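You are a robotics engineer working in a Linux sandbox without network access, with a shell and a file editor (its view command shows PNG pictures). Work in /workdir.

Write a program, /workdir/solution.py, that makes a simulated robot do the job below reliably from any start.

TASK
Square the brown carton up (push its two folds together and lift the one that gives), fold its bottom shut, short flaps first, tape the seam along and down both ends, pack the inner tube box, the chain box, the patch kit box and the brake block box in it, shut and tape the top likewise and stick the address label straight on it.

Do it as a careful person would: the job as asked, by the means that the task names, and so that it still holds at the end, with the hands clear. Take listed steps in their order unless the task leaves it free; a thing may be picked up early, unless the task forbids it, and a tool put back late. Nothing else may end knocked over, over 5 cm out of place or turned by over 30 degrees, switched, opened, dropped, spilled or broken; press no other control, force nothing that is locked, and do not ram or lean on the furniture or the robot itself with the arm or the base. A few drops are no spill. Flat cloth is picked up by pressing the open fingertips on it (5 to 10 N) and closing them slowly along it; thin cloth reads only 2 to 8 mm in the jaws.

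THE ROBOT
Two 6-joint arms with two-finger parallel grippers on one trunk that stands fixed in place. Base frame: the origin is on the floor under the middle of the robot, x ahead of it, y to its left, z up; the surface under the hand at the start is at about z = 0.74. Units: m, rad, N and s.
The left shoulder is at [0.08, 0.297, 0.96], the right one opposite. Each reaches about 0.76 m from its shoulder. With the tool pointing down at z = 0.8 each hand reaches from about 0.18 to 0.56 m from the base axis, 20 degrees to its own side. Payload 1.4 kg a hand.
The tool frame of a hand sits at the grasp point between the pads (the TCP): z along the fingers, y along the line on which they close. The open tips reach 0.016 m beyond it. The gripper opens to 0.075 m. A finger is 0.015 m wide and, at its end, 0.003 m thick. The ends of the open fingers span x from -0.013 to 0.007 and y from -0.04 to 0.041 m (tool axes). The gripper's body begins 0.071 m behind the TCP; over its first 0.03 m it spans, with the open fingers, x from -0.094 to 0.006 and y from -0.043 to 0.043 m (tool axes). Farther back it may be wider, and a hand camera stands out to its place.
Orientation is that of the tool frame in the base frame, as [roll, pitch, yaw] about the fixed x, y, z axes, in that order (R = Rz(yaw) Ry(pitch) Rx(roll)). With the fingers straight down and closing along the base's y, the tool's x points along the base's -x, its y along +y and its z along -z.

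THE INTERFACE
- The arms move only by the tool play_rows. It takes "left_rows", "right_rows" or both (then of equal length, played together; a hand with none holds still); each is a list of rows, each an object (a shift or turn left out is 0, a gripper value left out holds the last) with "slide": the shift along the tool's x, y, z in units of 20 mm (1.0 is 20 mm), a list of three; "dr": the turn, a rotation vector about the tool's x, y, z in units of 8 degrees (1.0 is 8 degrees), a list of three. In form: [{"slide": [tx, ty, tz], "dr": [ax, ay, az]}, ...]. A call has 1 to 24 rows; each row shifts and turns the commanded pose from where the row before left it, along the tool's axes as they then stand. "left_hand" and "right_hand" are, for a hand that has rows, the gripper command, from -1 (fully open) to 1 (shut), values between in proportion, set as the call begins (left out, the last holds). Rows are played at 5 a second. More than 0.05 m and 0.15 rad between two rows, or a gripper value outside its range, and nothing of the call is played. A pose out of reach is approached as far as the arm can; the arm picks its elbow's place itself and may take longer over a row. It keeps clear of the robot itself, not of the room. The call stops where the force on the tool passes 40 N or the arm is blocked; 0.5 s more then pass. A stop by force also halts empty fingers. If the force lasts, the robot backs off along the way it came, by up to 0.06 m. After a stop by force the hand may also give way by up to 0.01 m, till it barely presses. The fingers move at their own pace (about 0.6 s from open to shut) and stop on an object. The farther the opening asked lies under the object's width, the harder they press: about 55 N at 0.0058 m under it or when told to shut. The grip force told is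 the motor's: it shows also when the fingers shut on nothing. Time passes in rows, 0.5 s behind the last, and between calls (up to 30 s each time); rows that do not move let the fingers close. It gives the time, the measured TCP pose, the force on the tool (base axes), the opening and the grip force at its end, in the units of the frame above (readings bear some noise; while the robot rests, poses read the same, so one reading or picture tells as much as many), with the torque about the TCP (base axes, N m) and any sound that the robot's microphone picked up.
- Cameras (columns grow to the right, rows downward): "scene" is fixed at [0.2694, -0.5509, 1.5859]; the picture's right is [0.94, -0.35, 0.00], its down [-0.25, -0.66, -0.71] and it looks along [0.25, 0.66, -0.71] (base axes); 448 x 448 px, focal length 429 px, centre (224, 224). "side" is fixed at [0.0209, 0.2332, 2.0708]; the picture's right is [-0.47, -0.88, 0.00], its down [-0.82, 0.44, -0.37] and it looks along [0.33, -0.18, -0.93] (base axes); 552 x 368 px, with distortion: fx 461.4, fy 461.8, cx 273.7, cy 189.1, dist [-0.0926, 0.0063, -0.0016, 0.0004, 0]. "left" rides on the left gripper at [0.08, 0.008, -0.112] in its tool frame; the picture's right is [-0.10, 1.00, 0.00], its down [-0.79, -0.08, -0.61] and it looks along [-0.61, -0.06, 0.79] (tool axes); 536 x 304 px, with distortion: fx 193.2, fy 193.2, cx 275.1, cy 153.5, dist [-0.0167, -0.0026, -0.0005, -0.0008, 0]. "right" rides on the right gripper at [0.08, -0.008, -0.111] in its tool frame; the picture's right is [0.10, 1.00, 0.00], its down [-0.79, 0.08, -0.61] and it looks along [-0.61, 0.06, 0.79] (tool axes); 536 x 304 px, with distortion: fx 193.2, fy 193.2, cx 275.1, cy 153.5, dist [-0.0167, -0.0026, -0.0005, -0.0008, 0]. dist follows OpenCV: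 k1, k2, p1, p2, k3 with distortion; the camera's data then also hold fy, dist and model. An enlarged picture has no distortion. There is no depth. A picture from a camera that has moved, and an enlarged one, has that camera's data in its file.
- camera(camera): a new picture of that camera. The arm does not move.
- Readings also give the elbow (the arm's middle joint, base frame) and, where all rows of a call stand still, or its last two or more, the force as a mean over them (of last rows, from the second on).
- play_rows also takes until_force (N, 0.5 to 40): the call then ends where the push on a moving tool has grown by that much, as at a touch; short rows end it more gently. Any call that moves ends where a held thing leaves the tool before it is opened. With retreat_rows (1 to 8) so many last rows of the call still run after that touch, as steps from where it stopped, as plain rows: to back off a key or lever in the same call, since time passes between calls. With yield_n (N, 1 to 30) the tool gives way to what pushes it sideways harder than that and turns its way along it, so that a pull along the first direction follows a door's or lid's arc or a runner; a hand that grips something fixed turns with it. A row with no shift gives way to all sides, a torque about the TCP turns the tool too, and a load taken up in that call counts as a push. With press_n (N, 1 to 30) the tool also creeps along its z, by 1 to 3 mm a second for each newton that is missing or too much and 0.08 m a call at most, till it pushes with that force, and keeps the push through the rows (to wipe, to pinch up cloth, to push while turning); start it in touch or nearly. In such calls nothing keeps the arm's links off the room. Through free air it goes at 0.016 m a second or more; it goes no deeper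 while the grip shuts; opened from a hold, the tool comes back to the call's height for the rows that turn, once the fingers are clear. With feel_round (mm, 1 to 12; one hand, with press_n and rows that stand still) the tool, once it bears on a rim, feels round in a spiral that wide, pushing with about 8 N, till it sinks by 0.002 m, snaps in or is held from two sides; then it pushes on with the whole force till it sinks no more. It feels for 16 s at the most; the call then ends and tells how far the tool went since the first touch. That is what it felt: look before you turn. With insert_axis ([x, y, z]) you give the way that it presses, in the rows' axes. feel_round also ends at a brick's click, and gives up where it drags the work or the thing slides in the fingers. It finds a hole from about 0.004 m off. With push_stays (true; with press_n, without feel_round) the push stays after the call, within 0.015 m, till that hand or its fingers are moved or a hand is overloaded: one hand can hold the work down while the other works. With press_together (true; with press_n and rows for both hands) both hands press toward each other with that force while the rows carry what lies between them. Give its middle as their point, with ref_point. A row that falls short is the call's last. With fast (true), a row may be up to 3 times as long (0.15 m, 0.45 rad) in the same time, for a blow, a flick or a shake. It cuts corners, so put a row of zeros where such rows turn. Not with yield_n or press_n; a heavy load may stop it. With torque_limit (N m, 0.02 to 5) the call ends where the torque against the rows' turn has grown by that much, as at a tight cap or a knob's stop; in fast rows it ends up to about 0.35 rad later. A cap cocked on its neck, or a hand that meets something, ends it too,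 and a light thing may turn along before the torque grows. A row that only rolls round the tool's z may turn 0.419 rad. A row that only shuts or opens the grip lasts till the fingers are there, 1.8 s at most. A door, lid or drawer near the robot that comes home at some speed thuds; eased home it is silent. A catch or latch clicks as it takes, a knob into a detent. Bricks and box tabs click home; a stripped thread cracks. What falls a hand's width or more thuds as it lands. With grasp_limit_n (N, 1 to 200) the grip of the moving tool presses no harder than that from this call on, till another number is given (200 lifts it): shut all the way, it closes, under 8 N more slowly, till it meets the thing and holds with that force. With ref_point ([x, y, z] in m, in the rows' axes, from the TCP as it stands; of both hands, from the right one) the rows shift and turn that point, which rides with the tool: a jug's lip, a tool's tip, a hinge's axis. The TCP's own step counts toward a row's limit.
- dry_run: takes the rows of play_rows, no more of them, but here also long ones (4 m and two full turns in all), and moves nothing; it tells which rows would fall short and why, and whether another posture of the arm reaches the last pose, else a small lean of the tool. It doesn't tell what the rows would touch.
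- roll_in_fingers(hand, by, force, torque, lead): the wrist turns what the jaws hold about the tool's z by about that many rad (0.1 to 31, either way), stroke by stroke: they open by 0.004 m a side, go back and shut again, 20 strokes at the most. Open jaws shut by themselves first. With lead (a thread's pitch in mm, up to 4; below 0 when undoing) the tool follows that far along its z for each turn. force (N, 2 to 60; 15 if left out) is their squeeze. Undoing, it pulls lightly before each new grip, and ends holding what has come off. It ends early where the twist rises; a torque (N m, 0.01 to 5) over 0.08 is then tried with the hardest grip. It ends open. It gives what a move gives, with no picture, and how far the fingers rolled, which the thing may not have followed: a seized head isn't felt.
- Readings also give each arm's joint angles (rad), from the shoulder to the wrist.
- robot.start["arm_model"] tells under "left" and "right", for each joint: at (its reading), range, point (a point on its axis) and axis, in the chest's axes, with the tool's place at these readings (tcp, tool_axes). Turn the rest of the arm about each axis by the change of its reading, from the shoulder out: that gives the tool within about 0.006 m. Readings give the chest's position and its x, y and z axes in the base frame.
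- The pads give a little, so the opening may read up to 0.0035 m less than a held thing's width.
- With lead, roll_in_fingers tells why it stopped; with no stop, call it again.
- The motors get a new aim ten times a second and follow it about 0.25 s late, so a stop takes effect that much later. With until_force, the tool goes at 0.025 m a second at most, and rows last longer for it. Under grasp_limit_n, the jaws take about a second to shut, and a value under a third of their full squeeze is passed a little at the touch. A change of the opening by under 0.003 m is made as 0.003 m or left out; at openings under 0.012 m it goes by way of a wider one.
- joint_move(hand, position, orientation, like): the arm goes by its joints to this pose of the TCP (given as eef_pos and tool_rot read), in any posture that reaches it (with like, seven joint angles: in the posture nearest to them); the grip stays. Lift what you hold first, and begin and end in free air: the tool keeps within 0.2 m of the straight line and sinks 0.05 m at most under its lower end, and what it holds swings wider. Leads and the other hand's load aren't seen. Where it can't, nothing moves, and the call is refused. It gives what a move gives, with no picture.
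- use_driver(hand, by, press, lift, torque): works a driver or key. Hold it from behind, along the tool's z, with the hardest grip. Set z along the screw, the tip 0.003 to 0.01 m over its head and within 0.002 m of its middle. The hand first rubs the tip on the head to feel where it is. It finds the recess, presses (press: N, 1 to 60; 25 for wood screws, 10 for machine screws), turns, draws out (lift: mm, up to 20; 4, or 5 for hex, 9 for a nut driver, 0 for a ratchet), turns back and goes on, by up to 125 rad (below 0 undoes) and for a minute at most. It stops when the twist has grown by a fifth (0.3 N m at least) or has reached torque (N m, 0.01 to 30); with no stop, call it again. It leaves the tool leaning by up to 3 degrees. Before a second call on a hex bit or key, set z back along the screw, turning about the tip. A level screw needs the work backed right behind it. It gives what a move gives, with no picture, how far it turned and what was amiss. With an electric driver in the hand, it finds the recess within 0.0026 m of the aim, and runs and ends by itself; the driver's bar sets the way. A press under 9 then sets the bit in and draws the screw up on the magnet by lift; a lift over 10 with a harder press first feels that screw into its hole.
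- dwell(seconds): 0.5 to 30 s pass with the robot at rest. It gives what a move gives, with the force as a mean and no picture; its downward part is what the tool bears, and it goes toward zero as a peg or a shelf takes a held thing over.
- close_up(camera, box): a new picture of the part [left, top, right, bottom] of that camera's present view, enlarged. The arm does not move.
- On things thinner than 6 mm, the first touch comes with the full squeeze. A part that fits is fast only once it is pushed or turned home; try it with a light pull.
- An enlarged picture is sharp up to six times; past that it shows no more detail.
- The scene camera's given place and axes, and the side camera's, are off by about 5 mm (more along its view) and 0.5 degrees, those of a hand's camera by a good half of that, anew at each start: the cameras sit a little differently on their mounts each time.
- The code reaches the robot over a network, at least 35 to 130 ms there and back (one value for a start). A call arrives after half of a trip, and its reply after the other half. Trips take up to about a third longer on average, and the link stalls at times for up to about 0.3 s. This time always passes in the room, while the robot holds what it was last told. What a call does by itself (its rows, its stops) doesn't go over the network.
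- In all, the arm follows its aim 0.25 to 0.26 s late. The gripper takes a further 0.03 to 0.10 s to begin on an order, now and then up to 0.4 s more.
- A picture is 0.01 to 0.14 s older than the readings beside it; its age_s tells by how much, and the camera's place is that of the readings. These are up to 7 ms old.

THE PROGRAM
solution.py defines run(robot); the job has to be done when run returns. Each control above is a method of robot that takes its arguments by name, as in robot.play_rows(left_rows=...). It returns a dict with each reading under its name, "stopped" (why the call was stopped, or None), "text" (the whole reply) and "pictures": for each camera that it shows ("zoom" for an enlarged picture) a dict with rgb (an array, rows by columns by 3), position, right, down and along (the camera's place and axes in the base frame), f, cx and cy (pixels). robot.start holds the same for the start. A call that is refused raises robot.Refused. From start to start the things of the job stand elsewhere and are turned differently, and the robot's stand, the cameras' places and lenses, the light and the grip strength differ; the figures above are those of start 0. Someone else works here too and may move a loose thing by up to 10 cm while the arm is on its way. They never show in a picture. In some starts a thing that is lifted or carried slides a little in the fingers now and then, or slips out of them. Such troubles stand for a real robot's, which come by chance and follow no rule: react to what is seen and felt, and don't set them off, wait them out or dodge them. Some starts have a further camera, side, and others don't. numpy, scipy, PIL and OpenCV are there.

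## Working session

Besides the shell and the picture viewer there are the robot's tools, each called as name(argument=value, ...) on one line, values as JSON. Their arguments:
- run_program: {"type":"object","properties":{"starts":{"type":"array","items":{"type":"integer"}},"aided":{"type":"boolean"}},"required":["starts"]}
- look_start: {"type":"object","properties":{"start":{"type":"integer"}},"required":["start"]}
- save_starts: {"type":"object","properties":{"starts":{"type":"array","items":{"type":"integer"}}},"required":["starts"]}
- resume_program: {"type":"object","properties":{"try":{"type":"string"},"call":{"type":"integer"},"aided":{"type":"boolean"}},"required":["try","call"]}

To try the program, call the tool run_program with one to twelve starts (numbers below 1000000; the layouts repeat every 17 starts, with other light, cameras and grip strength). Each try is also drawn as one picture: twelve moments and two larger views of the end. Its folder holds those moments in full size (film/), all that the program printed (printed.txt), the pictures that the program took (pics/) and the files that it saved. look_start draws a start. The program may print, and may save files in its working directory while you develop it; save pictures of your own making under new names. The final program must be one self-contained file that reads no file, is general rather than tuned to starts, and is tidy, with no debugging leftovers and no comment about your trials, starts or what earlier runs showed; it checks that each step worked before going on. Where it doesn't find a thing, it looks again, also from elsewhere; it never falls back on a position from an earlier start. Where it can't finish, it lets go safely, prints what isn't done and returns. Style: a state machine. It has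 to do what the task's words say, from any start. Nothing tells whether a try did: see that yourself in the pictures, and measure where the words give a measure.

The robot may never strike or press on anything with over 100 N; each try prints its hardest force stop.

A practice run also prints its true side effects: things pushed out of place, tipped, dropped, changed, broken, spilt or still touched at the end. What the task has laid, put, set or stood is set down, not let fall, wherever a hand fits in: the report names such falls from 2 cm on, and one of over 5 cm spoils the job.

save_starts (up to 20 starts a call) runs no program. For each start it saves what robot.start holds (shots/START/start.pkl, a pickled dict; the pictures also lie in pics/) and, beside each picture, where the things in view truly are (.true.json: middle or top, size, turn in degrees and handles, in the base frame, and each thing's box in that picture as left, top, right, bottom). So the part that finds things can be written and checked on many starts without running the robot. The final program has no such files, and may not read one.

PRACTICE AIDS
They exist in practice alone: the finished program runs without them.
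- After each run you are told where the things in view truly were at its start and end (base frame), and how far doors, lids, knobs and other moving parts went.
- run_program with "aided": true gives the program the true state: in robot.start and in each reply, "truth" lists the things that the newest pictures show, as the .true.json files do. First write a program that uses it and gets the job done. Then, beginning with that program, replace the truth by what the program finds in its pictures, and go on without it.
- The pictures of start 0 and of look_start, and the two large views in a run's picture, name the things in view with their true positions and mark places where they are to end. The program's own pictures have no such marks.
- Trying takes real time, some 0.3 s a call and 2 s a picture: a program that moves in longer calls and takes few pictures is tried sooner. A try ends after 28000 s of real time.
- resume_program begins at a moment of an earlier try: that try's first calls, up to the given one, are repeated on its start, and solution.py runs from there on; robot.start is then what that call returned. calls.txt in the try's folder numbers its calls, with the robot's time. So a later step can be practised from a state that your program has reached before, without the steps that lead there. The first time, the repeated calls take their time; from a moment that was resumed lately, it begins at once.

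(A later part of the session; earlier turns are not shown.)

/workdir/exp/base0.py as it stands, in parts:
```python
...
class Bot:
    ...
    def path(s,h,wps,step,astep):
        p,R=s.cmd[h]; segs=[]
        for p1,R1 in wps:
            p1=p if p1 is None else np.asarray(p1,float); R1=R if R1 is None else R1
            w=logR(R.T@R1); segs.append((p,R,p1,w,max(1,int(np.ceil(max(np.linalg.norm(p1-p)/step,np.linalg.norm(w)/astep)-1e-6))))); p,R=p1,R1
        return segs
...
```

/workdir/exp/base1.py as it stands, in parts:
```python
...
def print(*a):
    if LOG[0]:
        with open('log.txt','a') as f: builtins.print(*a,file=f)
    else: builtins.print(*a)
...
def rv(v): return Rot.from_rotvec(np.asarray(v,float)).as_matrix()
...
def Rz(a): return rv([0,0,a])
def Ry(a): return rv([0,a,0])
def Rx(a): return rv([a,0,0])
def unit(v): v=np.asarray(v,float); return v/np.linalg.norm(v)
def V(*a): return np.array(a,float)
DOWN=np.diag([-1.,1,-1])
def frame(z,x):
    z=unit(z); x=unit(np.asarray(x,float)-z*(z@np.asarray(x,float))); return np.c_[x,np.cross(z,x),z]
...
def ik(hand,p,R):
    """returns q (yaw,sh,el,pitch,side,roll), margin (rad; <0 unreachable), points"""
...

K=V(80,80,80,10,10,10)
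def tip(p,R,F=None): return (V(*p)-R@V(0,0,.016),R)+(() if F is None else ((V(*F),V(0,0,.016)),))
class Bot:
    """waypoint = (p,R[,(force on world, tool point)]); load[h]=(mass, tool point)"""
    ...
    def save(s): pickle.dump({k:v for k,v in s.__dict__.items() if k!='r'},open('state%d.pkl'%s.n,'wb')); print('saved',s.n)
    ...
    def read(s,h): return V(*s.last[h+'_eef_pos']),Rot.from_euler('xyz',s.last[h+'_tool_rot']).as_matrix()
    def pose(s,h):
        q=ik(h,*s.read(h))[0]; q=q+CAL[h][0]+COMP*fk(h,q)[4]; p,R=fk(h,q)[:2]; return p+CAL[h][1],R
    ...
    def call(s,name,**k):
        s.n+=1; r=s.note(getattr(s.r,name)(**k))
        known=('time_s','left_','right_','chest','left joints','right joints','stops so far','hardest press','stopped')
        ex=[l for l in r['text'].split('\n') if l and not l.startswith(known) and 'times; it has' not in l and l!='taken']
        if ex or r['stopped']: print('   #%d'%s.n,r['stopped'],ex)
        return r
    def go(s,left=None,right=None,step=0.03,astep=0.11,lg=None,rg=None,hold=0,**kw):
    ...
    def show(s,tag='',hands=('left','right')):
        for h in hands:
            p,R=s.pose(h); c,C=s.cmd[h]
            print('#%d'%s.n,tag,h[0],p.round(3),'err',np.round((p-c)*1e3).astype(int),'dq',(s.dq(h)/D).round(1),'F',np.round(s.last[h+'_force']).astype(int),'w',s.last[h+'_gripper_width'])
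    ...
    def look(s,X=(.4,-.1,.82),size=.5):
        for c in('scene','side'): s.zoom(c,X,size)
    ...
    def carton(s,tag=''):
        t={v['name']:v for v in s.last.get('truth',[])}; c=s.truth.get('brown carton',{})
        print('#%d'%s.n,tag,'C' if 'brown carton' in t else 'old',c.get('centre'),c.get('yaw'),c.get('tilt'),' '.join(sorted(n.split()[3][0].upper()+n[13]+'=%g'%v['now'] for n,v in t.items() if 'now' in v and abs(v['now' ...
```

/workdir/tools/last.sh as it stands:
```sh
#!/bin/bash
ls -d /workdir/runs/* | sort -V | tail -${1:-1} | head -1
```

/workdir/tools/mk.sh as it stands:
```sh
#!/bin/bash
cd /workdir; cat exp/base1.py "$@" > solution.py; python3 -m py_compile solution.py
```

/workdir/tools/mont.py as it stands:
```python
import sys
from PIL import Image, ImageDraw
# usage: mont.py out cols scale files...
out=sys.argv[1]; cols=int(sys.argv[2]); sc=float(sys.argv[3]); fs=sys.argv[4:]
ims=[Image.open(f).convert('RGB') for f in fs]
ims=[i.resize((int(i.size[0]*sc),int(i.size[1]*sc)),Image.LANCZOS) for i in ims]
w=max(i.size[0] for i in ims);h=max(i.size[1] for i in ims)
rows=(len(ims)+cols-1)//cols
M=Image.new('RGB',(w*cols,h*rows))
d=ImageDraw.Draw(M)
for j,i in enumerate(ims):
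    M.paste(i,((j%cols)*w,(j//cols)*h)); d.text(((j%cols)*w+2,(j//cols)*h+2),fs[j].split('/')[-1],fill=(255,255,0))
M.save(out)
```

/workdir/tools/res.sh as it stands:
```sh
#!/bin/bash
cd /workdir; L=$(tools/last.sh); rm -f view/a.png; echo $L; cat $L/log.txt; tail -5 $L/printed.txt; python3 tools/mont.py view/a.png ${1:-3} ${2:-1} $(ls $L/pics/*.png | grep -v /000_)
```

```bash
/workdir/tools/res.sh
```

```text
/workdir/runs/008_start14
#2  l [0.396 0.085 0.757] err [-1  3  0] dq [ 0.1 -0.1 -0.1  0.7  0.4  0.7] F [-4  2  2] w 0.0
#2  r [ 0.396 -0.323  0.76 ] err [-1 -1  2] dq [ 0.  -0.4 -0.   0.5 -0.4 -0.4] F [ 0 -1  3] w 0.0
saved 2
#3 0 l [0.398 0.076 0.758] err [1 2 0] dq [ 0.2 -0.1 -0.1  0.2  0.3  0.8] F [-5  4  2] w 0.0
#3 0 r [ 0.396 -0.315  0.758] err [-1 -2  1] dq [-0.  -0.2  0.1  0.3 -0.4 -0.6] F [ 0 -1  1] w 0.0
#3  C [0.4, -0.04, 0.742] -90.0 0 Wb=178 Wl=2 Wr=2
#4 3 l [0.398 0.073 0.758] err [1 0 1] dq [0.6 0.  0.3 2.  2.9 1.2] F [-2  7  3] w 0.0
#4 3 r [ 0.395 -0.312  0.758] err [-2  1  1] dq [-0.1 -0.3  0.1 -0.3 -3.8 -1. ] F [ 5 -8  3] w 0.0
#4  C [0.4, -0.04, 0.742] -90.0 0 Wb=178 Wl=2 Wr=2
#5 8 l [0.398 0.069 0.761] err [ 1 -4  4] dq [0.9 0.4 0.2 6.2 8.1 2.5] F [-4 16 -1] w 0.0
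#5 8 r [ 0.395 -0.31   0.757] err [-2  3  0] dq [-0.8 -0.3  0.  -1.3 -9.3 -2.5] F [ -2 -15   2] w 0.0
#5  C [0.4, -0.04, 0.742] -90.0 0 Wb=178 Wl=2 Wr=2
#6 12 l [0.397 0.067 0.763] err [ 0 -6  6] dq [ 1.3  0.2  0.9  8.9 12.1  3.6] F [ 9 16 -2] w 0.0
#6 12 r [ 0.396 -0.308  0.756] err [-1  5 -1] dq [ -1.3  -0.4  -0.   -2.3 -13.6  -3.6] F [  2 -21   3] w 0.0
#6  C [0.399, -0.04, 0.743] -90.0 1 Wb=178 Wl=2 Wr=2
#7 16 l [0.396 0.065 0.764] err [-1 -8  7] dq [ 1.7  0.5  1.1 12.  15.9  4.9] F [ 2 25 -1] w 0.0
#7 16 r [ 0.397 -0.307  0.756] err [ 0  7 -1] dq [ -1.7  -0.3  -0.4  -2.9 -18.4  -4.6] F [  5 -27   4] w 0.0
#7  C [0.398, -0.04, 0.743] -89.0 1 Wb=178 Wl=2 Wr=2
   #8 stopped in row 3 (right hand): the arm was blocked (hand on something outside); the commanded pose is now the measured one []
```

```bash
cd /workdir; cat > exp/e3.py <<'E'
def run(robot):
    b=Bot(robot)
    RL=lambda t:Rx(-t*D)@DOWN; RR=lambda t:Rx(t*D)@DOWN
    x=.397; z=.745; t=23
    b.go(left=tip((x,.082,.85),RL(35)),right=tip((x,-.32,.85),RR(t)),lg=0,rg=0)
    b.go(left=[tip((x,.082,.755),RL(35)),tip((x,.078,z),RL(35))],right=[tip((x,-.318,.76),RR(t)),tip((x,-.318,.75),RR(t))],step=.015); b.show()
    for zl,zr in ((.742,.746),(.742,.749),(.744,.748),(.740,.748),(.743,.751),(.745,.75)):
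        c=b.truth['brown carton']['centre']; x=c[0]-.003; y=c[1]
        b.go(left=tip((x,y+.117,zl),RL(35)),right=tip((x,y-.277,zr),RR(t)),step=.01)
        b.go(left=[tip((x,y+.11,zl),RL(35),(0,-F,0)) for F in (2,15)],right=[tip((x,y-.27,zr),RR(t),(0,F,0)) for F in (2,15)],step=.004,hold=3); b.show((zl,zr)); b.carton()
        if zr==.749:
            for h in('left','right'): b.call('close_up',camera=h,box=[230,100,320,151])
        if b.truth['brown carton left wall']['now']>6: break
    d=np.array(b.data); print('K',(d[:,0]*d[:,1]).sum(0)/(d[:,0]**2).sum(0))
    b.save()
E
sed -i 's/^K=V(80,80,80,10,10,10)/K=V(200,200,200,10,10,10)/' exp/base1.py
tools/mk.sh exp/e3.py
```

```text
(no output)
```

run_program(starts=[14], aided=true)

```text
start 14: the program ran to its end; ended at 32 s after 16 calls; force stops 0; side effects: none; picture: runs/009_start14/film.png
truly, at the start (base frame, m): brown carton middle [0.4, -0.04, 0.742], turned -90.0 degrees; inner tube box middle [0.32, 0.155, 0.761], turned 2.0 degrees; brown carton inside top [0.355, -0.04, 0.823], turned -90.0 degrees; chain box middle [0.298, 0.248, 0.755], turned 59.0 degrees; patch kit box middle [0.45, 0.15, 0.752], turned -93.0 degrees; brake block box middle [0.423, 0.265, 0.755], turned -76.0 degrees; address label middle [0.575, 0.19, 0.815], turned -90.0 degrees; brown carton left bottom flap middle [0.313, -0.01, 0.748], turned to 0.0 degrees (shut 90.0, open 0.0); brown carton front bottom flap middle [0.309, -0.04, 0.742], turned to 0.0 degrees (shut 90.0, open 0.0); brown carton back bottom flap middle [0.309, -0.2, 0.751], turned to 0.0 degrees (shut 90.0, open 0.0); brown carton left wall middle [0.4, -0.01, 0.748], turned to 2.0 degrees (shut 90.0, open 0.0); brown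 carton right bottom flap middle [0.312, -0.23, 0.745], turned to -0.0 degrees (shut 90.0, open 0.0); brown carton back wall middle [0.4, -0.2, 0.751], turned to 178.0 degrees (shut 90.0, open 0.0); brown carton right wall middle [0.4, -0.23, 0.745], turned to 2.0 degrees (shut 90.0, open 0.0); brown carton left top flap middle [0.487, -0.01, 0.748], turned to 0.0 degrees (shut 90.0, open 0.0); brown carton front top flap middle [0.491, -0.04, 0.742], turned to 0.0 degrees (shut 90.0, open 0.0)
truly, at the end (base frame, m): brown carton middle [0.406, -0.024, 0.742], turned -90.0 degrees; inner tube box middle [0.32, 0.155, 0.761], turned 2.0 degrees; brown carton inside top [0.361, -0.024, 0.823], turned -90.0 degrees; chain box middle [0.298, 0.248, 0.755], turned 59.0 degrees; patch kit box middle [0.45, 0.15, 0.752], turned -93.0 degrees; brake block box middle [0.423, 0.265, 0.755], turned -76.0 degrees; address label middle [0.575, 0.19, 0.815], turned -90.0 degrees; brown carton right wall middle [0.405, -0.215, 0.745], turned to 2.0 degrees (shut 90.0, open 0.0); brown carton left wall middle [0.406, 0.006, 0.748], turned to 2.0 degrees (shut 90.0, open 0.0); brown carton back wall middle [0.405, -0.184, 0.751], turned to 178.0 degrees (shut 90.0, open 0.0); brown carton right bottom flap middle [0.317, -0.214, 0.745], turned to -0.0 degrees (shut 90.0, open 0.0); brown carton left bottom flap middle [0.318, 0.006, 0.748], turned to 0.0 degrees (shut 90.0, open 0.0); brown carton left top flap middle [0.493, 0.005, 0.748], turned to 0.0 degrees (shut 90.0, open 0.0); brown carton right top flap middle [0.492, -0.215, 0.745], turned to -0.0 degrees (shut 90.0, open 0.0); brown carton back bottom flap middle [0.314, -0.184, 0.751], turned to 0.0 degrees (shut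 90.0, open 0.0); brown carton back top flap middle [0.496, -0.185, 0.751], turned to 0.0 degrees (shut 90.0, open 0.0)
truly, parts that move: brown carton left bottom flap turns from 90 (shut) to 0 (open) degrees: 0 at the start, 0 to 0 on the way, 0 at the end; brown carton front bottom flap turns from 90 (shut) to 0 (open) degrees: 0 at the start, 0 to 0.1 on the way, 0.1 at the end; brown carton back bottom flap turns from 90 (shut) to 0 (open) degrees: 0 at the start, 0 to 0 on the way, 0 at the end; brown carton left wall turns from 90 (shut) to 0 (open) degrees: 2 at the start, 2 to 2.2 on the way, 2 at the end; brown carton right bottom flap turns from 90 (shut) to 0 (open) degrees: -0 at the start, -0 to -0 on the way, -0 at the end; brown carton back wall turns from 90 (shut) to 0 (open) degrees: 178 at the start, 177.8 to 178 on the way, 178 at the end; brown carton right wall turns from 90 (shut) to 0 (open) degrees: 2 at the start, 2 to 2.2 on the way, 2 at the end; brown carton left top flap turns from 90 (shut) to 0 (open) degrees: 0 at the start, 0 to 0 on the way, 0 at the end
```

```bash
/workdir/tools/res.sh
```

```text
/workdir/runs/009_start14
#2  l [0.396 0.09  0.76 ] err [-1  3  2] dq [ 0.3 -0.4 -0.   1.   0.3  0.3] F [0 1 3] w 0.0
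#2  r [ 0.396 -0.325  0.767] err [-1 -1  2] dq [-0.1 -0.3 -0.1  0.6 -0.4  0.1] F [ 0 -1  3] w 0.0
#4 (0.742, 0.746) l [0.398 0.076 0.758] err [ 1 -4  3] dq [ 1.1  0.1  0.4  6.  10.2  3.7] F [ 1 19  0] w 0.0
#4 (0.742, 0.746) r [ 0.396 -0.311  0.762] err [-1  6  1] dq [ -1.   -0.1  -0.4  -3.6 -13.3  -3.8] F [ -2 -19   1] w 0.0
#4  C [0.401, -0.04, 0.742] -90.0 0 Wb=177.8 Wl=2.2 Wr=2.2
#6 (0.742, 0.749) l [0.399 0.074 0.759] err [ 1 -5  4] dq [1.1 0.  0.4 5.8 9.8 3.6] F [ 4 20  2] w 0.0
#6 (0.742, 0.749) r [ 0.397 -0.311  0.764] err [-1  5  0] dq [ -1.1   0.   -0.3  -4.  -13.3  -3.9] F [ -2 -18   0] w 0.0
#6  C [0.403, -0.04, 0.742] -90.0 0 Wb=178 Wl=2 Wr=2
#10 (0.744, 0.748) l [0.403 0.043 0.784] err [  3 -36  27] dq [ 0.   0.  -0.2  1.1  0.6  0.8] F [ 1  0 -1] w 0.0
#10 (0.744, 0.748) r [ 0.393 -0.269  0.786] err [-7 48 23] dq [-0.2 -0.2 -0.  -0.3 -0.4 -0.6] F [-1  0  1] w 0.0
#10  C [0.406, -0.032, 0.742] -90.0 0 Wb=178 Wl=2 Wr=2
#12 (0.74, 0.748) l [0.407 0.051 0.78 ] err [  4 -36  27] dq [ 0.   0.  -0.4  1.1  0.5  0.8] F [0 1 1] w 0.0
#12 (0.74, 0.748) r [ 0.395 -0.261  0.785] err [-8 48 22] dq [-0.1 -0.1  0.2 -0.4 -0.5 -0.5] F [-4  1  0] w 0.0
#12  C [0.406, -0.026, 0.742] -90.0 0 Wb=178 Wl=2 Wr=2
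#14 (0.743, 0.751) l [0.406 0.058 0.781] err [  3 -35  24] dq [ 0.1  0.4 -0.2  0.7  0.5  0.6] F [-1  1 -2] w 0.0
#14 (0.743, 0.751) r [ 0.395 -0.255  0.787] err [-8 48 21] dq [-0.  -0.1  0.2 -0.3 -0.6 -0.5] F [ 4 -2 -2] w 0.0
#14  C [0.405, -0.025, 0.742] -90.0 0 Wb=178 Wl=2 Wr=2
#16 (0.745, 0.75) l [0.405 0.059 0.783] err [  3 -35  25] dq [ 0.2  0.3 -0.1  0.4  0.5  0.5] F [-3  2  1] w 0.0
#16 (0.745, 0.75) r [ 0.396 -0.253  0.788] err [-6 48 23] dq [ 0.  -0.2 -0.2 -0.1 -0.4 -0.4] F [-4  1  2] w 0.0
#16  C [0.406, -0.024, 0.742] -90.0 0 Wb=178 Wl=2 Wr=2
K [323.5213  41.3613  40.312    9.7429  13.254    9.9202]
saved 16
```

View /workdir/view/a.png

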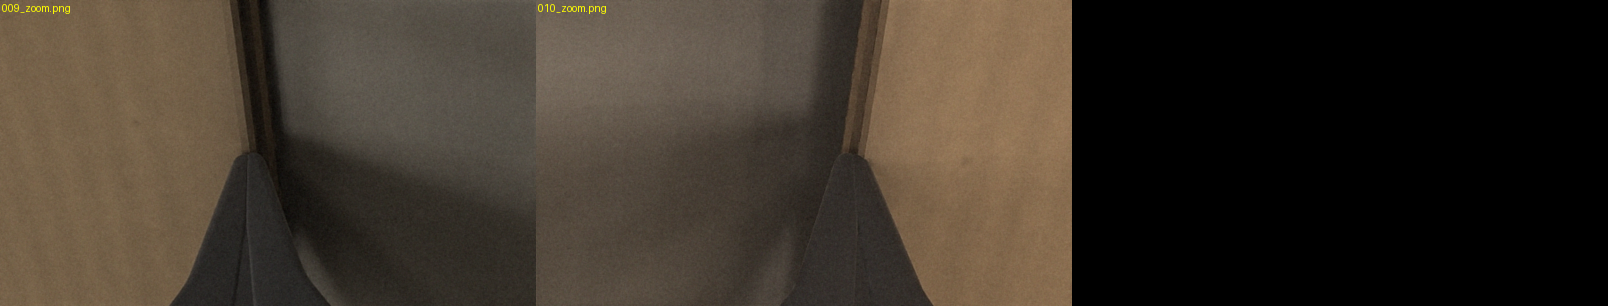

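```bash
cd /workdir; cat > exp/e3.py <<'E'
def run(robot):
    b=Bot(robot)
    RL=lambda t:Rx(-t*D)@DOWN; RR=lambda t:Rx(t*D)@DOWN
    x=.397; z=.745
    b.go(left=tip((x,.082,.85),RL(15)),right=tip((x,-.32,.85),RR(15)),lg=0,rg=0)
    for tl,tr,zl,zr,F in ((12,12,.7405,.741,14),(23,23,.7405,.743,14),(35,23,.7415,.746,9),(35,23,.7415,.746,15)):
        c=b.truth['brown carton']['centre']; x=c[0]-.003; y=c[1]
        b.go(left=[tip((x,y+.117,z),RL(tl)) for z in(.76,zl)],right=[tip((x,y-.277,z),RR(tr)) for z in(.76,zr)],step=.015)
        b.go(left=[tip((x,y+.11,zl),RL(tl),(0,-f,0)) for f in (2,F)],right=[tip((x,y-.27,zr),RR(tr),(0,f,0)) for f in (2,F)],step=.004); b.show((tl,tr,zl,zr,F)); b.carton()
        for dz in (.006,.015,.03):
            b.go(right=tip((x,y-.27,zr+dz),RR(tr),(0,F,0)),step=.003); b.show(dz,['right']); b.carton()
            if b.truth['brown carton left wall']['now']>6: break
        if b.truth['brown carton left wall']['now']>6: break
        b.go(right=tip((x,y-.27,zr),RR(tr),(0,F,0)),step=.006)
        b.go(left=tip((x,y+.115,zl),RL(tl)),right=tip((x,y-.275,zr),RR(tr)),step=.006)
    b.look()
    b.save()
E
sed -i 's/^K=V(200,200,200,10,10,10)/K=V(250,200,200,10,11,10)/' exp/base1.py
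tools/mk.sh exp/e3.py
```

```text
(no output)
```

run_program(starts=[14], aided=true)

```text
start 14: the program ran to its end; ended at 46 s after 28 calls; force stops 0; side effects: spares carton is still touched; spares carton right is still touched; spares carton back is still touched; spares carton left is still touched; picture: runs/010_start14/film.png
truly, at the start (base frame, m): brown carton middle [0.4, -0.04, 0.742], turned -90.0 degrees; inner tube box middle [0.32, 0.155, 0.761], turned 2.0 degrees; brown carton inside top [0.355, -0.04, 0.823], turned -90.0 degrees; chain box middle [0.298, 0.248, 0.755], turned 59.0 degrees; patch kit box middle [0.45, 0.15, 0.752], turned -93.0 degrees; brake block box middle [0.423, 0.265, 0.755], turned -76.0 degrees; address label middle [0.575, 0.19, 0.815], turned -90.0 degrees; brown carton left bottom flap middle [0.313, -0.01, 0.748], turned to 0.0 degrees (shut 90.0, open 0.0); brown carton front bottom flap middle [0.309, -0.04, 0.742], turned to 0.0 degrees (shut 90.0, open 0.0); brown carton back bottom flap middle [0.309, -0.2, 0.751], turned to 0.0 degrees (shut 90.0, open 0.0); brown carton left wall middle [0.4, -0.01, 0.748], turned to 2.0 degrees (shut 90.0, open 0.0); brown carton right bottom flap middle [0.312, -0.23, 0.745], turned to -0.0 degrees (shut 90.0, open 0.0); brown carton back wall middle [0.4, -0.2, 0.751], turned to 178.0 degrees (shut 90.0, open 0.0); brown carton right wall middle [0.4, -0.23, 0.745], turned to 2.0 degrees (shut 90.0, open 0.0); brown carton left top flap middle [0.487, -0.01, 0.748], turned to 0.0 degrees (shut 90.0, open 0.0); brown carton front top flap middle [0.491, -0.04, 0.742], turned to 0.0 degrees (shut 90.0, open 0.0)
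truly, at the end (base frame, m): brown carton middle [0.412, -0.042, 0.742], turned -91.0 degrees; inner tube box middle [0.32, 0.155, 0.761], turned 2.0 degrees; brown carton inside top [0.367, -0.042, 0.824], turned -91.0 degrees; chain box middle [0.298, 0.248, 0.755], turned 59.0 degrees; patch kit box middle [0.45, 0.15, 0.752], turned -93.0 degrees; brake block box middle [0.423, 0.265, 0.755], turned -76.0 degrees; address label middle [0.575, 0.19, 0.815], turned -90.0 degrees; brown carton left wall middle [0.412, -0.011, 0.756], turned to 6.9 degrees (shut 90.0, open 0.0); brown carton right wall middle [0.409, -0.232, 0.751], turned to 6.9 degrees (shut 90.0, open 0.0); brown carton back wall middle [0.41, -0.201, 0.765], turned to 173.1 degrees (shut 90.0, open 0.0); brown carton left bottom flap middle [0.325, -0.01, 0.756], turned to 0.0 degrees (shut 90.0, open 0.0); brown carton right bottom flap middle [0.322, -0.231, 0.751], turned to 0.1 degrees (shut 90.0, open 0.0); brown carton left top flap middle [0.5, -0.013, 0.756], turned to 0.0 degrees (shut 90.0, open 0.0); red tape gun middle [0.448, -0.433, 0.769], turned 5.0 degrees; brown carton back bottom flap middle [0.318, -0.2, 0.765], turned to 0.0 degrees (shut 90.0, open 0.0); brown carton front bottom flap middle [0.321, -0.041, 0.742], turned to 0.1 degrees (shut 90.0, open 0.0)
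truly, parts that move: brown carton left bottom flap turns from 90 (shut) to 0 (open) degrees: 0 at the start, 0 to 0 on the way, 0 at the end; brown carton front bottom flap turns from 90 (shut) to 0 (open) degrees: 0 at the start, 0 to 0.1 on the way, 0.1 at the end; brown carton back bottom flap turns from 90 (shut) to 0 (open) degrees: 0 at the start, 0 to 0 on the way, 0 at the end; brown carton left wall turns from 90 (shut) to 0 (open) degrees: 2 at the start, 2 to 6.9 on the way, 6.9 at the end; brown carton right bottom flap turns from 90 (shut) to 0 (open) degrees: -0 at the start, -0 to 0.1 on the way, 0.1 at the end; brown carton back wall turns from 90 (shut) to 0 (open) degrees: 178 at the start, 173.1 to 178 on the way, 173.1 at the end; brown carton right wall turns from 90 (shut) to 0 (open) degrees: 2 at the start, 2 to 6.9 on the way, 6.9 at the end; brown carton left top flap turns from 90 (shut) to 0 (open) degrees: 0 at the start, 0 to 0 on the way, 0 at the end
```

```bash
/workdir/tools/res.sh
```

```text
/workdir/runs/010_start14
#3 (12, 12, 0.7405, 0.741, 14) l [0.4   0.07  0.759] err [ 3 -3  3] dq [ 1.   0.2  0.4  9.1 10.6  4.1] F [-6 20  3] w 0.0
#3 (12, 12, 0.7405, 0.741, 14) r [ 0.393 -0.309  0.758] err [-4  4  1] dq [ -0.9  -0.2   0.   -1.7 -12.1  -4. ] F [  3 -17   2] w 0.0
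#3  C [0.401, -0.04, 0.742] -90.0 0 Wb=178 Wl=2 Wr=2
#4 0.006 r [ 0.394 -0.31   0.76 ] err [-3  4 -3] dq [ -0.9   0.3   0.1  -2.4 -12.1  -4. ] F [  1 -15  -3] w 0.0
#4  C [0.402, -0.04, 0.742] -90.0 0 Wb=178 Wl=2 Wr=2
#5 0.015 r [ 0.395 -0.31   0.77 ] err [-2  4 -2] dq [ -0.9   0.1   0.1  -2.4 -12.1  -4. ] F [  0 -15  -4] w 0.0
#5  C [0.402, -0.04, 0.745] -90.0 2 Wb=178 Wl=2 Wr=2
#6 0.03 r [ 0.395 -0.309  0.785] err [-2  4 -1] dq [ -0.8   0.2  -0.1  -2.3 -12.1  -4. ] F [  1 -14  -3] w 0.0
#6  C [0.403, -0.041, 0.749] -90.0 4 Wb=178 Wl=2 Wr=2
#10 (23, 23, 0.7405, 0.743, 14) l [0.403 0.073 0.759] err [ 2 -4  4] dq [ 0.8 -0.1  0.6  7.3 10.1  3.5] F [ 2 15  1] w 0.0
#10 (23, 23, 0.7405, 0.743, 14) r [ 0.399 -0.312  0.759] err [-2  4  1] dq [ -0.9  -0.2  -0.1  -3.4 -11.4  -3.4] F [ -3 -16   1] w 0.0
#10  C [0.405, -0.04, 0.742] -91.0 0 Wb=178 Wl=2 Wr=2
#11 0.006 r [ 0.4   -0.312  0.762] err [-1  4 -2] dq [ -0.8   0.1  -0.1  -4.1 -11.4  -3.5] F [  2 -16  -4] w 0.0
#11  C [0.406, -0.041, 0.743] -91.0 0 Wb=178 Wl=2 Wr=2
#12 0.015 r [ 0.4   -0.313  0.771] err [-1  4 -2] dq [ -0.9   0.1  -0.1  -4.1 -11.4  -3.5] F [  2 -16  -4] w 0.0
#12  C [0.406, -0.041, 0.745] -91.0 2 Wb=178 Wl=2 Wr=2
#13 0.03 r [ 0.401 -0.312  0.787] err [ 0  4 -1] dq [ -0.8   0.2  -0.3  -4.  -11.4  -3.3] F [  0 -16  -3] w 0.0
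#13  C [0.407, -0.041, 0.75] -91.0 4 Wb=178 Wl=2 Wr=2
#17 (35, 23, 0.7415, 0.746, 9) l [0.405 0.076 0.757] err [ 1 -2  2] dq [ 0.6 -0.1  0.3  3.4  5.5  2.1] F [-6 14  3] w 0.0
#17 (35, 23, 0.7415, 0.746, 9) r [ 0.402 -0.314  0.761] err [-2  3  1] dq [-0.5  0.1 -0.4 -1.7 -7.2 -2.5] F [  0 -11   0] w 0.0
#17  C [0.408, -0.041, 0.742] -91.0 0 Wb=178 Wl=2 Wr=2
#18 0.006 r [ 0.404 -0.315  0.764] err [ 0  2 -3] dq [-0.6  0.5 -0.2 -2.8 -7.3 -2.5] F [ 2 -9 -4] w 0.0
#18  C [0.408, -0.041, 0.743] -91.0 0 Wb=177.7 Wl=2.3 Wr=2.3
#19 0.015 r [ 0.404 -0.315  0.773] err [ 0  2 -3] dq [-0.6  0.5 -0.3 -2.7 -7.3 -2.5] F [ 1 -9 -4] w 0.0
#19  C [0.408, -0.042, 0.745] -91.0 1 Wb=177.6 Wl=2.4 Wr=2.4
#20 0.03 r [ 0.402 -0.315  0.789] err [-2  3 -2] dq [-0.6  0.2 -0.1 -2.5 -7.2 -2.6] F [ 1 -9 -4] w 0.0
#20  C [0.408, -0.042, 0.75] -91.0 4 Wb=177.6 Wl=2.4 Wr=2.4
#24 (35, 23, 0.7415, 0.746, 15) l [0.409 0.074 0.757] err [ 3 -4  3] dq [0.9 0.1 0.5 5.2 9.3 3.4] F [ 1 16  0] w 0.0
#24 (35, 23, 0.7415, 0.746, 15) r [ 0.405 -0.313  0.763] err [-1  4  2] dq [ -0.9  -0.   -0.7  -3.2 -12.2  -4. ] F [ -3 -16   0] w 0.0
#24  C [0.412, -0.042, 0.742] -90.0 0 Wb=177.8 Wl=2.2 Wr=2.2
#25 0.006 r [ 0.405 -0.313  0.766] err [-1  4 -1] dq [ -0.9   0.3  -0.6  -3.7 -12.2  -4. ] F [  5 -17  -3] w 0.0
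#25  C [0.412, -0.042, 0.742] -90.0 0 Wb=176.6 Wl=3.4 Wr=3.4
#26 0.015 r [ 0.404 -0.313  0.775] err [-2  4 -1] dq [ -0.9   0.2  -0.4  -3.6 -12.1  -4. ] F [  1 -17  -2] w 0.0
#26  C [0.412, -0.042, 0.742] -91.0 0 Wb=173.3 Wl=6.7 Wr=6.7
saved 28
```

```bash
cd /workdir
cat > exp/e4.py <<'E'
def run(robot):
    b=Bot(robot,'/workdir/runs/010_start14/state28.pkl')
    RL=lambda t:Rx(-t*D)@DOWN; RR=lambda t:Rx(t*D)@DOWN
    x=.409; y=-.042
    def at(a,F,tl=35):
        r=.16; u=unit([0,.22+r*np.cos(a*D),-r*np.sin(a*D)]); 
        b.go(left=tip((x,y+.11,.742),RL(tl),(0,-F*u[1],0)),right=tip((x,y-.11-r*np.cos(a*D),.7415+r*np.sin(a*D)),RR(23),F*u),step=.008); b.show(a); b.carton()
    for a,F in((15,7),(25,4),(40,3),(55,2.5),(70,2.5),(80,2.5),(90,2.5)): at(a,F)
    b.look(); b.save()
    p=b.cmd['right'][0]
    b.go(right=(p+V(0,-.05,.01),None),step=.008); b.carton()
    b.go(right=(p+V(0,-.12,.02),None),step=.008); b.carton()
    b.call('dwell',seconds=10); b.carton()
    b.call('dwell',seconds=20); b.carton(); b.look(); b.save()
E
tools/mk.sh exp/e4.py
```

```text
(no output)
```

resume_program(try="010_start14", call=28, aided=true)

```text
start 14: the program ran to its end; ended at 94 s after 15 calls; force stops 0; side effects: spares carton is still touched; picture: runs/011_start14/film.png
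truly, at the start (base frame, m): brown carton middle [0.4, -0.04, 0.742], turned -90.0 degrees; inner tube box middle [0.32, 0.155, 0.761], turned 2.0 degrees; brown carton inside top [0.355, -0.04, 0.823], turned -90.0 degrees; chain box middle [0.298, 0.248, 0.755], turned 59.0 degrees; patch kit box middle [0.45, 0.15, 0.752], turned -93.0 degrees; brake block box middle [0.423, 0.265, 0.755], turned -76.0 degrees; address label middle [0.575, 0.19, 0.815], turned -90.0 degrees; brown carton left bottom flap middle [0.313, -0.01, 0.748], turned to 0.0 degrees (shut 90.0, open 0.0); brown carton front bottom flap middle [0.309, -0.04, 0.742], turned to 0.0 degrees (shut 90.0, open 0.0); brown carton back bottom flap middle [0.309, -0.2, 0.751], turned to 0.0 degrees (shut 90.0, open 0.0); brown carton left wall middle [0.4, -0.01, 0.748], turned to 2.0 degrees (shut 90.0, open 0.0); brown carton right bottom flap middle [0.312, -0.23, 0.745], turned to -0.0 degrees (shut 90.0, open 0.0); brown carton back wall middle [0.4, -0.2, 0.751], turned to 178.0 degrees (shut 90.0, open 0.0); brown carton right wall middle [0.4, -0.23, 0.745], turned to 2.0 degrees (shut 90.0, open 0.0); brown carton left top flap middle [0.487, -0.01, 0.748], turned to 0.0 degrees (shut 90.0, open 0.0); brown carton front top flap middle [0.491, -0.04, 0.742], turned to 0.0 degrees (shut 90.0, open 0.0)
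truly, at the end (base frame, m): brown carton middle [0.412, -0.046, 0.742], turned -91.0 degrees; inner tube box middle [0.32, 0.155, 0.761], turned 2.0 degrees; brown carton inside top [0.367, -0.045, 0.823], turned -91.0 degrees; chain box middle [0.298, 0.248, 0.755], turned 59.0 degrees; patch kit box middle [0.45, 0.15, 0.752], turned -93.0 degrees; brake block box middle [0.423, 0.265, 0.755], turned -76.0 degrees; address label middle [0.575, 0.19, 0.815], turned -90.0 degrees; brown carton left wall middle [0.413, -0.005, 0.785], turned to 29.3 degrees (shut 90.0, open 0.0); brown carton left bottom flap middle [0.325, -0.003, 0.785], turned to 0.0 degrees (shut 90.0, open 0.0); brown carton left top flap middle [0.5, -0.007, 0.785], turned to 0.0 degrees (shut 90.0, open 0.0); brown carton front bottom flap middle [0.32, -0.044, 0.742], turned to 0.4 degrees (shut 90.0, open 0.0); brown carton back wall middle [0.409, -0.185, 0.824], turned to 150.7 degrees (shut 90.0, open 0.0); brown carton front top flap middle [0.503, -0.048, 0.742], turned to 0.7 degrees (shut 90.0, open 0.0); brown carton right wall middle [0.408, -0.227, 0.781], turned to 29.3 degrees (shut 90.0, open 0.0); brown carton back top flap middle [0.5, -0.187, 0.824], turned to 0.0 degrees (shut 90.0, open 0.0); brown carton back bottom flap middle [0.317, -0.183, 0.824], turned to 0.0 degrees (shut 90.0, open 0.0)
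truly, parts that move: brown carton left bottom flap turns from 90 (shut) to 0 (open) degrees: 0 at the start, 0 to 0 on the way, 0 at the end; brown carton front bottom flap turns from 90 (shut) to 0 (open) degrees: 0 at the start, 0 to 0.4 on the way, 0.4 at the end; brown carton back bottom flap turns from 90 (shut) to 0 (open) degrees: 0 at the start, 0 to 0 on the way, 0 at the end; brown carton left wall turns from 90 (shut) to 0 (open) degrees: 2 at the start, 2 to 90.3 on the way, 29.3 at the end; brown carton right bottom flap turns from 90 (shut) to 0 (open) degrees: -0 at the start, -0 to 0.1 on the way, 0.1 at the end; brown carton back wall turns from 90 (shut) to 0 (open) degrees: 178 at the start, 89.7 to 178 on the way, 150.7 at the end; brown carton right wall turns from 90 (shut) to 0 (open) degrees: 2 at the start, 2 to 90.3 on the way, 29.3 at the end; brown carton left top flap turns from 90 (shut) to 0 (open) degrees: 0 at the start, 0 to 0 on the way, 0 at the end
```

```bash
/workdir/tools/res.sh 4 .8
```

```text
/workdir/runs/011_start14
#29 15 l [0.412 0.075 0.757] err [ 3 -2  2] dq [ 0.5 -0.   0.3  1.8  4.2  1.9] F [-6 10  1] w 0.0
#29 15 r [ 0.41  -0.313  0.794] err [ 1  0 -4] dq [-0.7  0.7 -0.5 -1.8 -5.3 -2.6] F [  2 -10  -3] w 0.0
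#29  C [0.416, -0.043, 0.744] -90.0 1 Wb=168.3 Wl=11.7 Wr=11.7
#30 25 l [0.411 0.078 0.755] err [2 1 0] dq [ 0.4 -0.1  0.3  1.1  2.9  1.3] F [-5  9  2] w 0.0
#30 25 r [ 0.411 -0.308  0.82 ] err [ 2 -4 -4] dq [-0.5  0.3 -0.2 -1.4 -4.  -2.2] F [ 1 -8 -2] w 0.0
#30  C [0.415, -0.041, 0.751] -90.0 5 Wb=168.3 Wl=11.7 Wr=11.7
#31 40 l [0.411 0.08  0.755] err [2 3 0] dq [ 0.4 -0.2  0.3  1.   2.5  1.2] F [0 6 2] w 0.0
#31 40 r [ 0.413 -0.295  0.852] err [  4 -14  -7] dq [-0.6  0.4 -0.3 -1.4 -5.7 -2.5] F [ 2 -8 -2] w 0.0
#31  C [0.416, -0.039, 0.754] -90.0 7 Wb=160.6 Wl=19.4 Wr=19.4
#32 55 l [0.41  0.081 0.754] err [ 1  3 -1] dq [ 0.3 -0.1  0.2  0.9  2.6  1. ] F [3 4 2] w 0.0
#32 55 r [ 0.41  -0.254  0.883] err [ 1 -4 -4] dq [-0.3  0.4 -0.1 -0.1 -2.7 -1.2] F [ 0 -5 -2] w 0.0
#32  C [0.415, -0.039, 0.743] -90.0 0 Wb=128.9 Wl=51.1 Wr=51.1
#33 70 l [0.411 0.081 0.754] err [ 2  3 -1] dq [ 0.5  0.2 -0.3  1.3  2.1  1.1] F [ 0  5 -1] w 0.0
#33 70 r [ 0.41  -0.217  0.904] err [ 1 -4 -3] dq [-0.4  0.2  0.   0.2 -2.  -1.2] F [ 1 -4  1] w 0.0
#33  C [0.415, -0.04, 0.742] -90.0 0 Wb=112.1 Wl=67.9 Wr=67.9
#34 80 l [0.411 0.081 0.754] err [ 2  3 -2] dq [ 0.4  0.2 -0.3  1.4  2.2  1. ] F [-4  6  2] w 0.0
#34 80 r [ 0.41  -0.186  0.913] err [ 1  0 -1] dq [-0.2  0.1 -0.2  0.5 -1.1 -0.9] F [-2 -2  0] w 0.0
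#34  C [0.415, -0.04, 0.743] -90.0 0 Wb=100.3 Wl=79.8 Wr=79.7
#35 90 l [0.41  0.079 0.753] err [ 1  2 -2] dq [ 0.2  0.2 -0.3  1.3  2.1  1. ] F [-4  2  2] w 0.0
#35 90 r [ 0.409 -0.158  0.917] err [0 0 1] dq [-0.3  0.2 -0.7  1.4 -0.6 -1.1] F [-7 -2 -1] w 0.0
#35  C [0.414, -0.042, 0.743] -90.0 0 Wb=89.8 Wl=90.2 Wr=90.2
saved 37
#38  C [0.413, -0.043, 0.75] -91.0 4 Wb=111 Wl=69 Wr=69
#39  C [0.412, -0.046, 0.742] -91.0 0 Tf=0.7 Wb=150.7 Wl=29.3 Wr=29.3
#40  C [0.412, -0.046, 0.742] -91.0 0 Tf=0.7 Wb=150.7 Wl=29.3 Wr=29.3
#41  C [0.412, -0.046, 0.742] -91.0 0 Tf=0.7 Wb=150.7 Wl=29.3 Wr=29.3
saved 43
```

```bash
cd /workdir
cat >> exp/base1.py <<'E'
MNT={'right':(V(-.007,-.0032,.0039),V(.3,0,.1)*D),'left':(V(-.0017,0,.0002),V(0,.2,0)*D)}
def truecam(b,h,p):
    p0,R0=b.read(h); p1,R1=b.pose(h); q=dict(p)
    q['position']=p1+R1@(R0.T@(p['position']-p0)+MNT[h][0])
    for k in('right','down','along'): q[k]=R1@rv(MNT[h][1])@R0.T@p[k]
    return q
def aim(cam,X,roll=0,ref=(-1,0,-.5),up=20):
    R=frame(V(*X)-V(*cam),ref)@Rz(roll*D)@Ry(up*D); return V(*cam)-R@V(.08,0,-.111),R
E
cat > exp/e5.py <<'E'
def run(robot):
    b=Bot(robot); out=[]
    for cam,X,roll in (((.45,-.43,1.04),(.46,-.43,.77),0),((.53,-.42,.99),(.57,-.45,.77),0),((.46,-.24,.93),(.55,-.44,.77),-30),((.34,-.44,1.0),(.38,-.45,.77),0),((.36,-.25,.92),(.41,-.45,.77),-40)):
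        w=aim(cam,X,roll,up=12); print(w[0],ik('right',*w)[:2])
        if ik('right',*w)[1]<.05: continue
        b.go(right=w)
        out.append(truecam(b,'right',b.call('close_up',camera='right',box=[135,0,415,159])['pictures']['zoom']))
    pickle.dump(out,open('gun.pkl','wb'))
    b.go(right=(V(.35,-.1,.95),DOWN))
    b.look((.575,-.455,.77),.12)
E
tools/mk.sh exp/e5.py
python3 - <<'E'
import sys; sys.path.insert(0,'/workdir/exp')
from base1 import *
for cam,X,roll in (((.45,-.43,1.04),(.46,-.43,.77),0),((.53,-.42,.99),(.57,-.45,.77),0),((.46,-.24,.93),(.55,-.44,.77),-30),((.34,-.44,1.0),(.38,-.45,.77),0),((.36,-.25,.92),(.41,-.45,.77),-40),((.36,-.43,1.04),(.46,-.43,.77),0),((.45,-.42,.97),(.57,-.45,.77),0)):
    w=aim(cam,X,roll,up=12); print(w[0],ik('right',*w)[:2])
E
sed -i 's/(.45,-.43,1.04)/(.36,-.43,1.04)/; s/(.53,-.42,.99)/(.45,-.42,.97)/' exp/e5.py; tools/mk.sh exp/e5.py
```

```text
[ 0.5098 -0.43    0.9169] (array([-0.2442,  1.233 ,  0.2402,  1.8358, -0.0415, -0.2408]), np.float64(-1.2167624858559423))
[ 0.6064 -0.4388  0.878 ] (array([-0.2011,  1.3115,  0.2402,  1.5958, -0.1261, -0.1368]), np.float64(-2.4482578491921982))
[ 0.5528 -0.3124  0.8603] (array([ 0.2448,  1.4362,  0.2402,  1.5759, -0.9327,  0.076 ]), np.float64(-0.26910779160642906))
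[ 0.4158 -0.4461  0.8862] (array([-0.3332,  0.6639,  1.3194,  1.1808, -0.0493, -0.3119]), np.float64(0.3551746460978089))
[ 0.4357 -0.3293  0.8381] (array([ 0.2747,  0.9889,  1.3173,  1.2326, -0.939 ,  0.1547]), np.float64(0.30338014836344684))
[ 0.4552 -0.43    0.9417] (array([-0.3038,  0.6148,  1.1554,  1.2327,  0.0433, -0.3008]), np.float64(0.30329646985492964))
[ 0.5612 -0.4354  0.8918] (array([-0.2309,  0.8911,  0.8967,  1.0051, -0.05  , -0.2015]), np.float64(0.5308663620717493))
```

run_program(starts=[14], aided=true)

```text
start 14: the program ran to its end; ended at 13 s after 11 calls; force stops 0; side effects: none; picture: runs/012_start14/film.png
truly, at the start (base frame, m): brown carton middle [0.4, -0.04, 0.742], turned -90.0 degrees; inner tube box middle [0.32, 0.155, 0.761], turned 2.0 degrees; brown carton inside top [0.355, -0.04, 0.823], turned -90.0 degrees; chain box middle [0.298, 0.248, 0.755], turned 59.0 degrees; patch kit box middle [0.45, 0.15, 0.752], turned -93.0 degrees; brake block box middle [0.423, 0.265, 0.755], turned -76.0 degrees; address label middle [0.575, 0.19, 0.815], turned -90.0 degrees; brown carton left bottom flap middle [0.313, -0.01, 0.748], turned to 0.0 degrees (shut 90.0, open 0.0); brown carton front bottom flap middle [0.309, -0.04, 0.742], turned to 0.0 degrees (shut 90.0, open 0.0); brown carton back bottom flap middle [0.309, -0.2, 0.751], turned to 0.0 degrees (shut 90.0, open 0.0); brown carton left wall middle [0.4, -0.01, 0.748], turned to 2.0 degrees (shut 90.0, open 0.0); brown carton right bottom flap middle [0.312, -0.23, 0.745], turned to -0.0 degrees (shut 90.0, open 0.0); brown carton back wall middle [0.4, -0.2, 0.751], turned to 178.0 degrees (shut 90.0, open 0.0); brown carton right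 wall middle [0.4, -0.23, 0.745], turned to 2.0 degrees (shut 90.0, open 0.0); brown carton left top flap middle [0.487, -0.01, 0.748], turned to 0.0 degrees (shut 90.0, open 0.0); brown carton front top flap middle [0.491, -0.04, 0.742], turned to 0.0 degrees (shut 90.0, open 0.0)
truly, at the end (base frame, m): brown carton middle [0.4, -0.04, 0.742], turned -90.0 degrees; inner tube box middle [0.32, 0.155, 0.761], turned 2.0 degrees; brown carton inside top [0.355, -0.04, 0.823], turned -90.0 degrees; chain box middle [0.298, 0.248, 0.755], turned 59.0 degrees; patch kit box middle [0.45, 0.15, 0.752], turned -93.0 degrees; brake block box middle [0.423, 0.265, 0.755], turned -76.0 degrees; address label middle [0.575, 0.19, 0.815], turned -90.0 degrees; brown carton front bottom flap middle [0.309, -0.04, 0.742], turned to 0.0 degrees (shut 90.0, open 0.0); brown carton left bottom flap middle [0.313, -0.01, 0.748], turned to 0.0 degrees (shut 90.0, open 0.0); brown carton back bottom flap middle [0.309, -0.2, 0.751], turned to 0.0 degrees (shut 90.0, open 0.0); brown carton left wall middle [0.4, -0.01, 0.748], turned to 2.0 degrees (shut 90.0, open 0.0); brown carton back wall middle [0.4, -0.2, 0.751], turned to 178.0 degrees (shut 90.0, open 0.0); brown carton right bottom flap middle [0.312, -0.23, 0.745], turned to -0.0 degrees (shut 90.0, open 0.0); brown carton right wall middle [0.4, -0.23, 0.745], turned to 2.0 degrees (shut 90.0, open 0.0); brown carton front top flap middle [0.491, -0.04, 0.742], turned to 0.0 degrees (shut 90.0, open 0.0); brown carton left top flap middle [0.487, -0.01, 0.748], turned to 0.0 degrees (shut 90.0, open 0.0)
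truly, parts that move: brown carton left bottom flap turns from 90 (shut) to 0 (open) degrees: 0 at the start, 0 to 0 on the way, 0 at the end; brown carton front bottom flap turns from 90 (shut) to 0 (open) degrees: 0 at the start, 0 to 0 on the way, 0 at the end; brown carton back bottom flap turns from 90 (shut) to 0 (open) degrees: 0 at the start, 0 to 0 on the way, 0 at the end; brown carton left wall turns from 90 (shut) to 0 (open) degrees: 2 at the start, 2 to 2 on the way, 2 at the end; brown carton right bottom flap turns from 90 (shut) to 0 (open) degrees: -0 at the start, -0 to -0 on the way, -0 at the end; brown carton back wall turns from 90 (shut) to 0 (open) degrees: 178 at the start, 178 to 178 on the way, 178 at the end; brown carton right wall turns from 90 (shut) to 0 (open) degrees: 2 at the start, 2 to 2 on the way, 2 at the end; brown carton left top flap turns from 90 (shut) to 0 (open) degrees: 0 at the start, 0 to 0 on the way, 0 at the end
```

```bash
/workdir/tools/res.sh 3 1.1
```

```text
/workdir/runs/012_start14
[ 0.4552 -0.43    0.9417] (array([-0.3038,  0.6148,  1.1554,  1.2327,  0.0433, -0.3008]), np.float64(0.30329646985492964))
[ 0.5612 -0.4354  0.8918] (array([-0.2309,  0.8911,  0.8967,  1.0051, -0.05  , -0.2015]), np.float64(0.5308663620717493))
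[ 0.5528 -0.3124  0.8603] (array([ 0.2448,  1.4362,  0.2402,  1.5759, -0.9327,  0.076 ]), np.float64(-0.26910779160642906))
[ 0.4158 -0.4461  0.8862] (array([-0.3332,  0.6639,  1.3194,  1.1808, -0.0493, -0.3119]), np.float64(0.3551746460978089))
[ 0.4357 -0.3293  0.8381] (array([ 0.2747,  0.9889,  1.3173,  1.2326, -0.939 ,  0.1547]), np.float64(0.30338014836344684))
```

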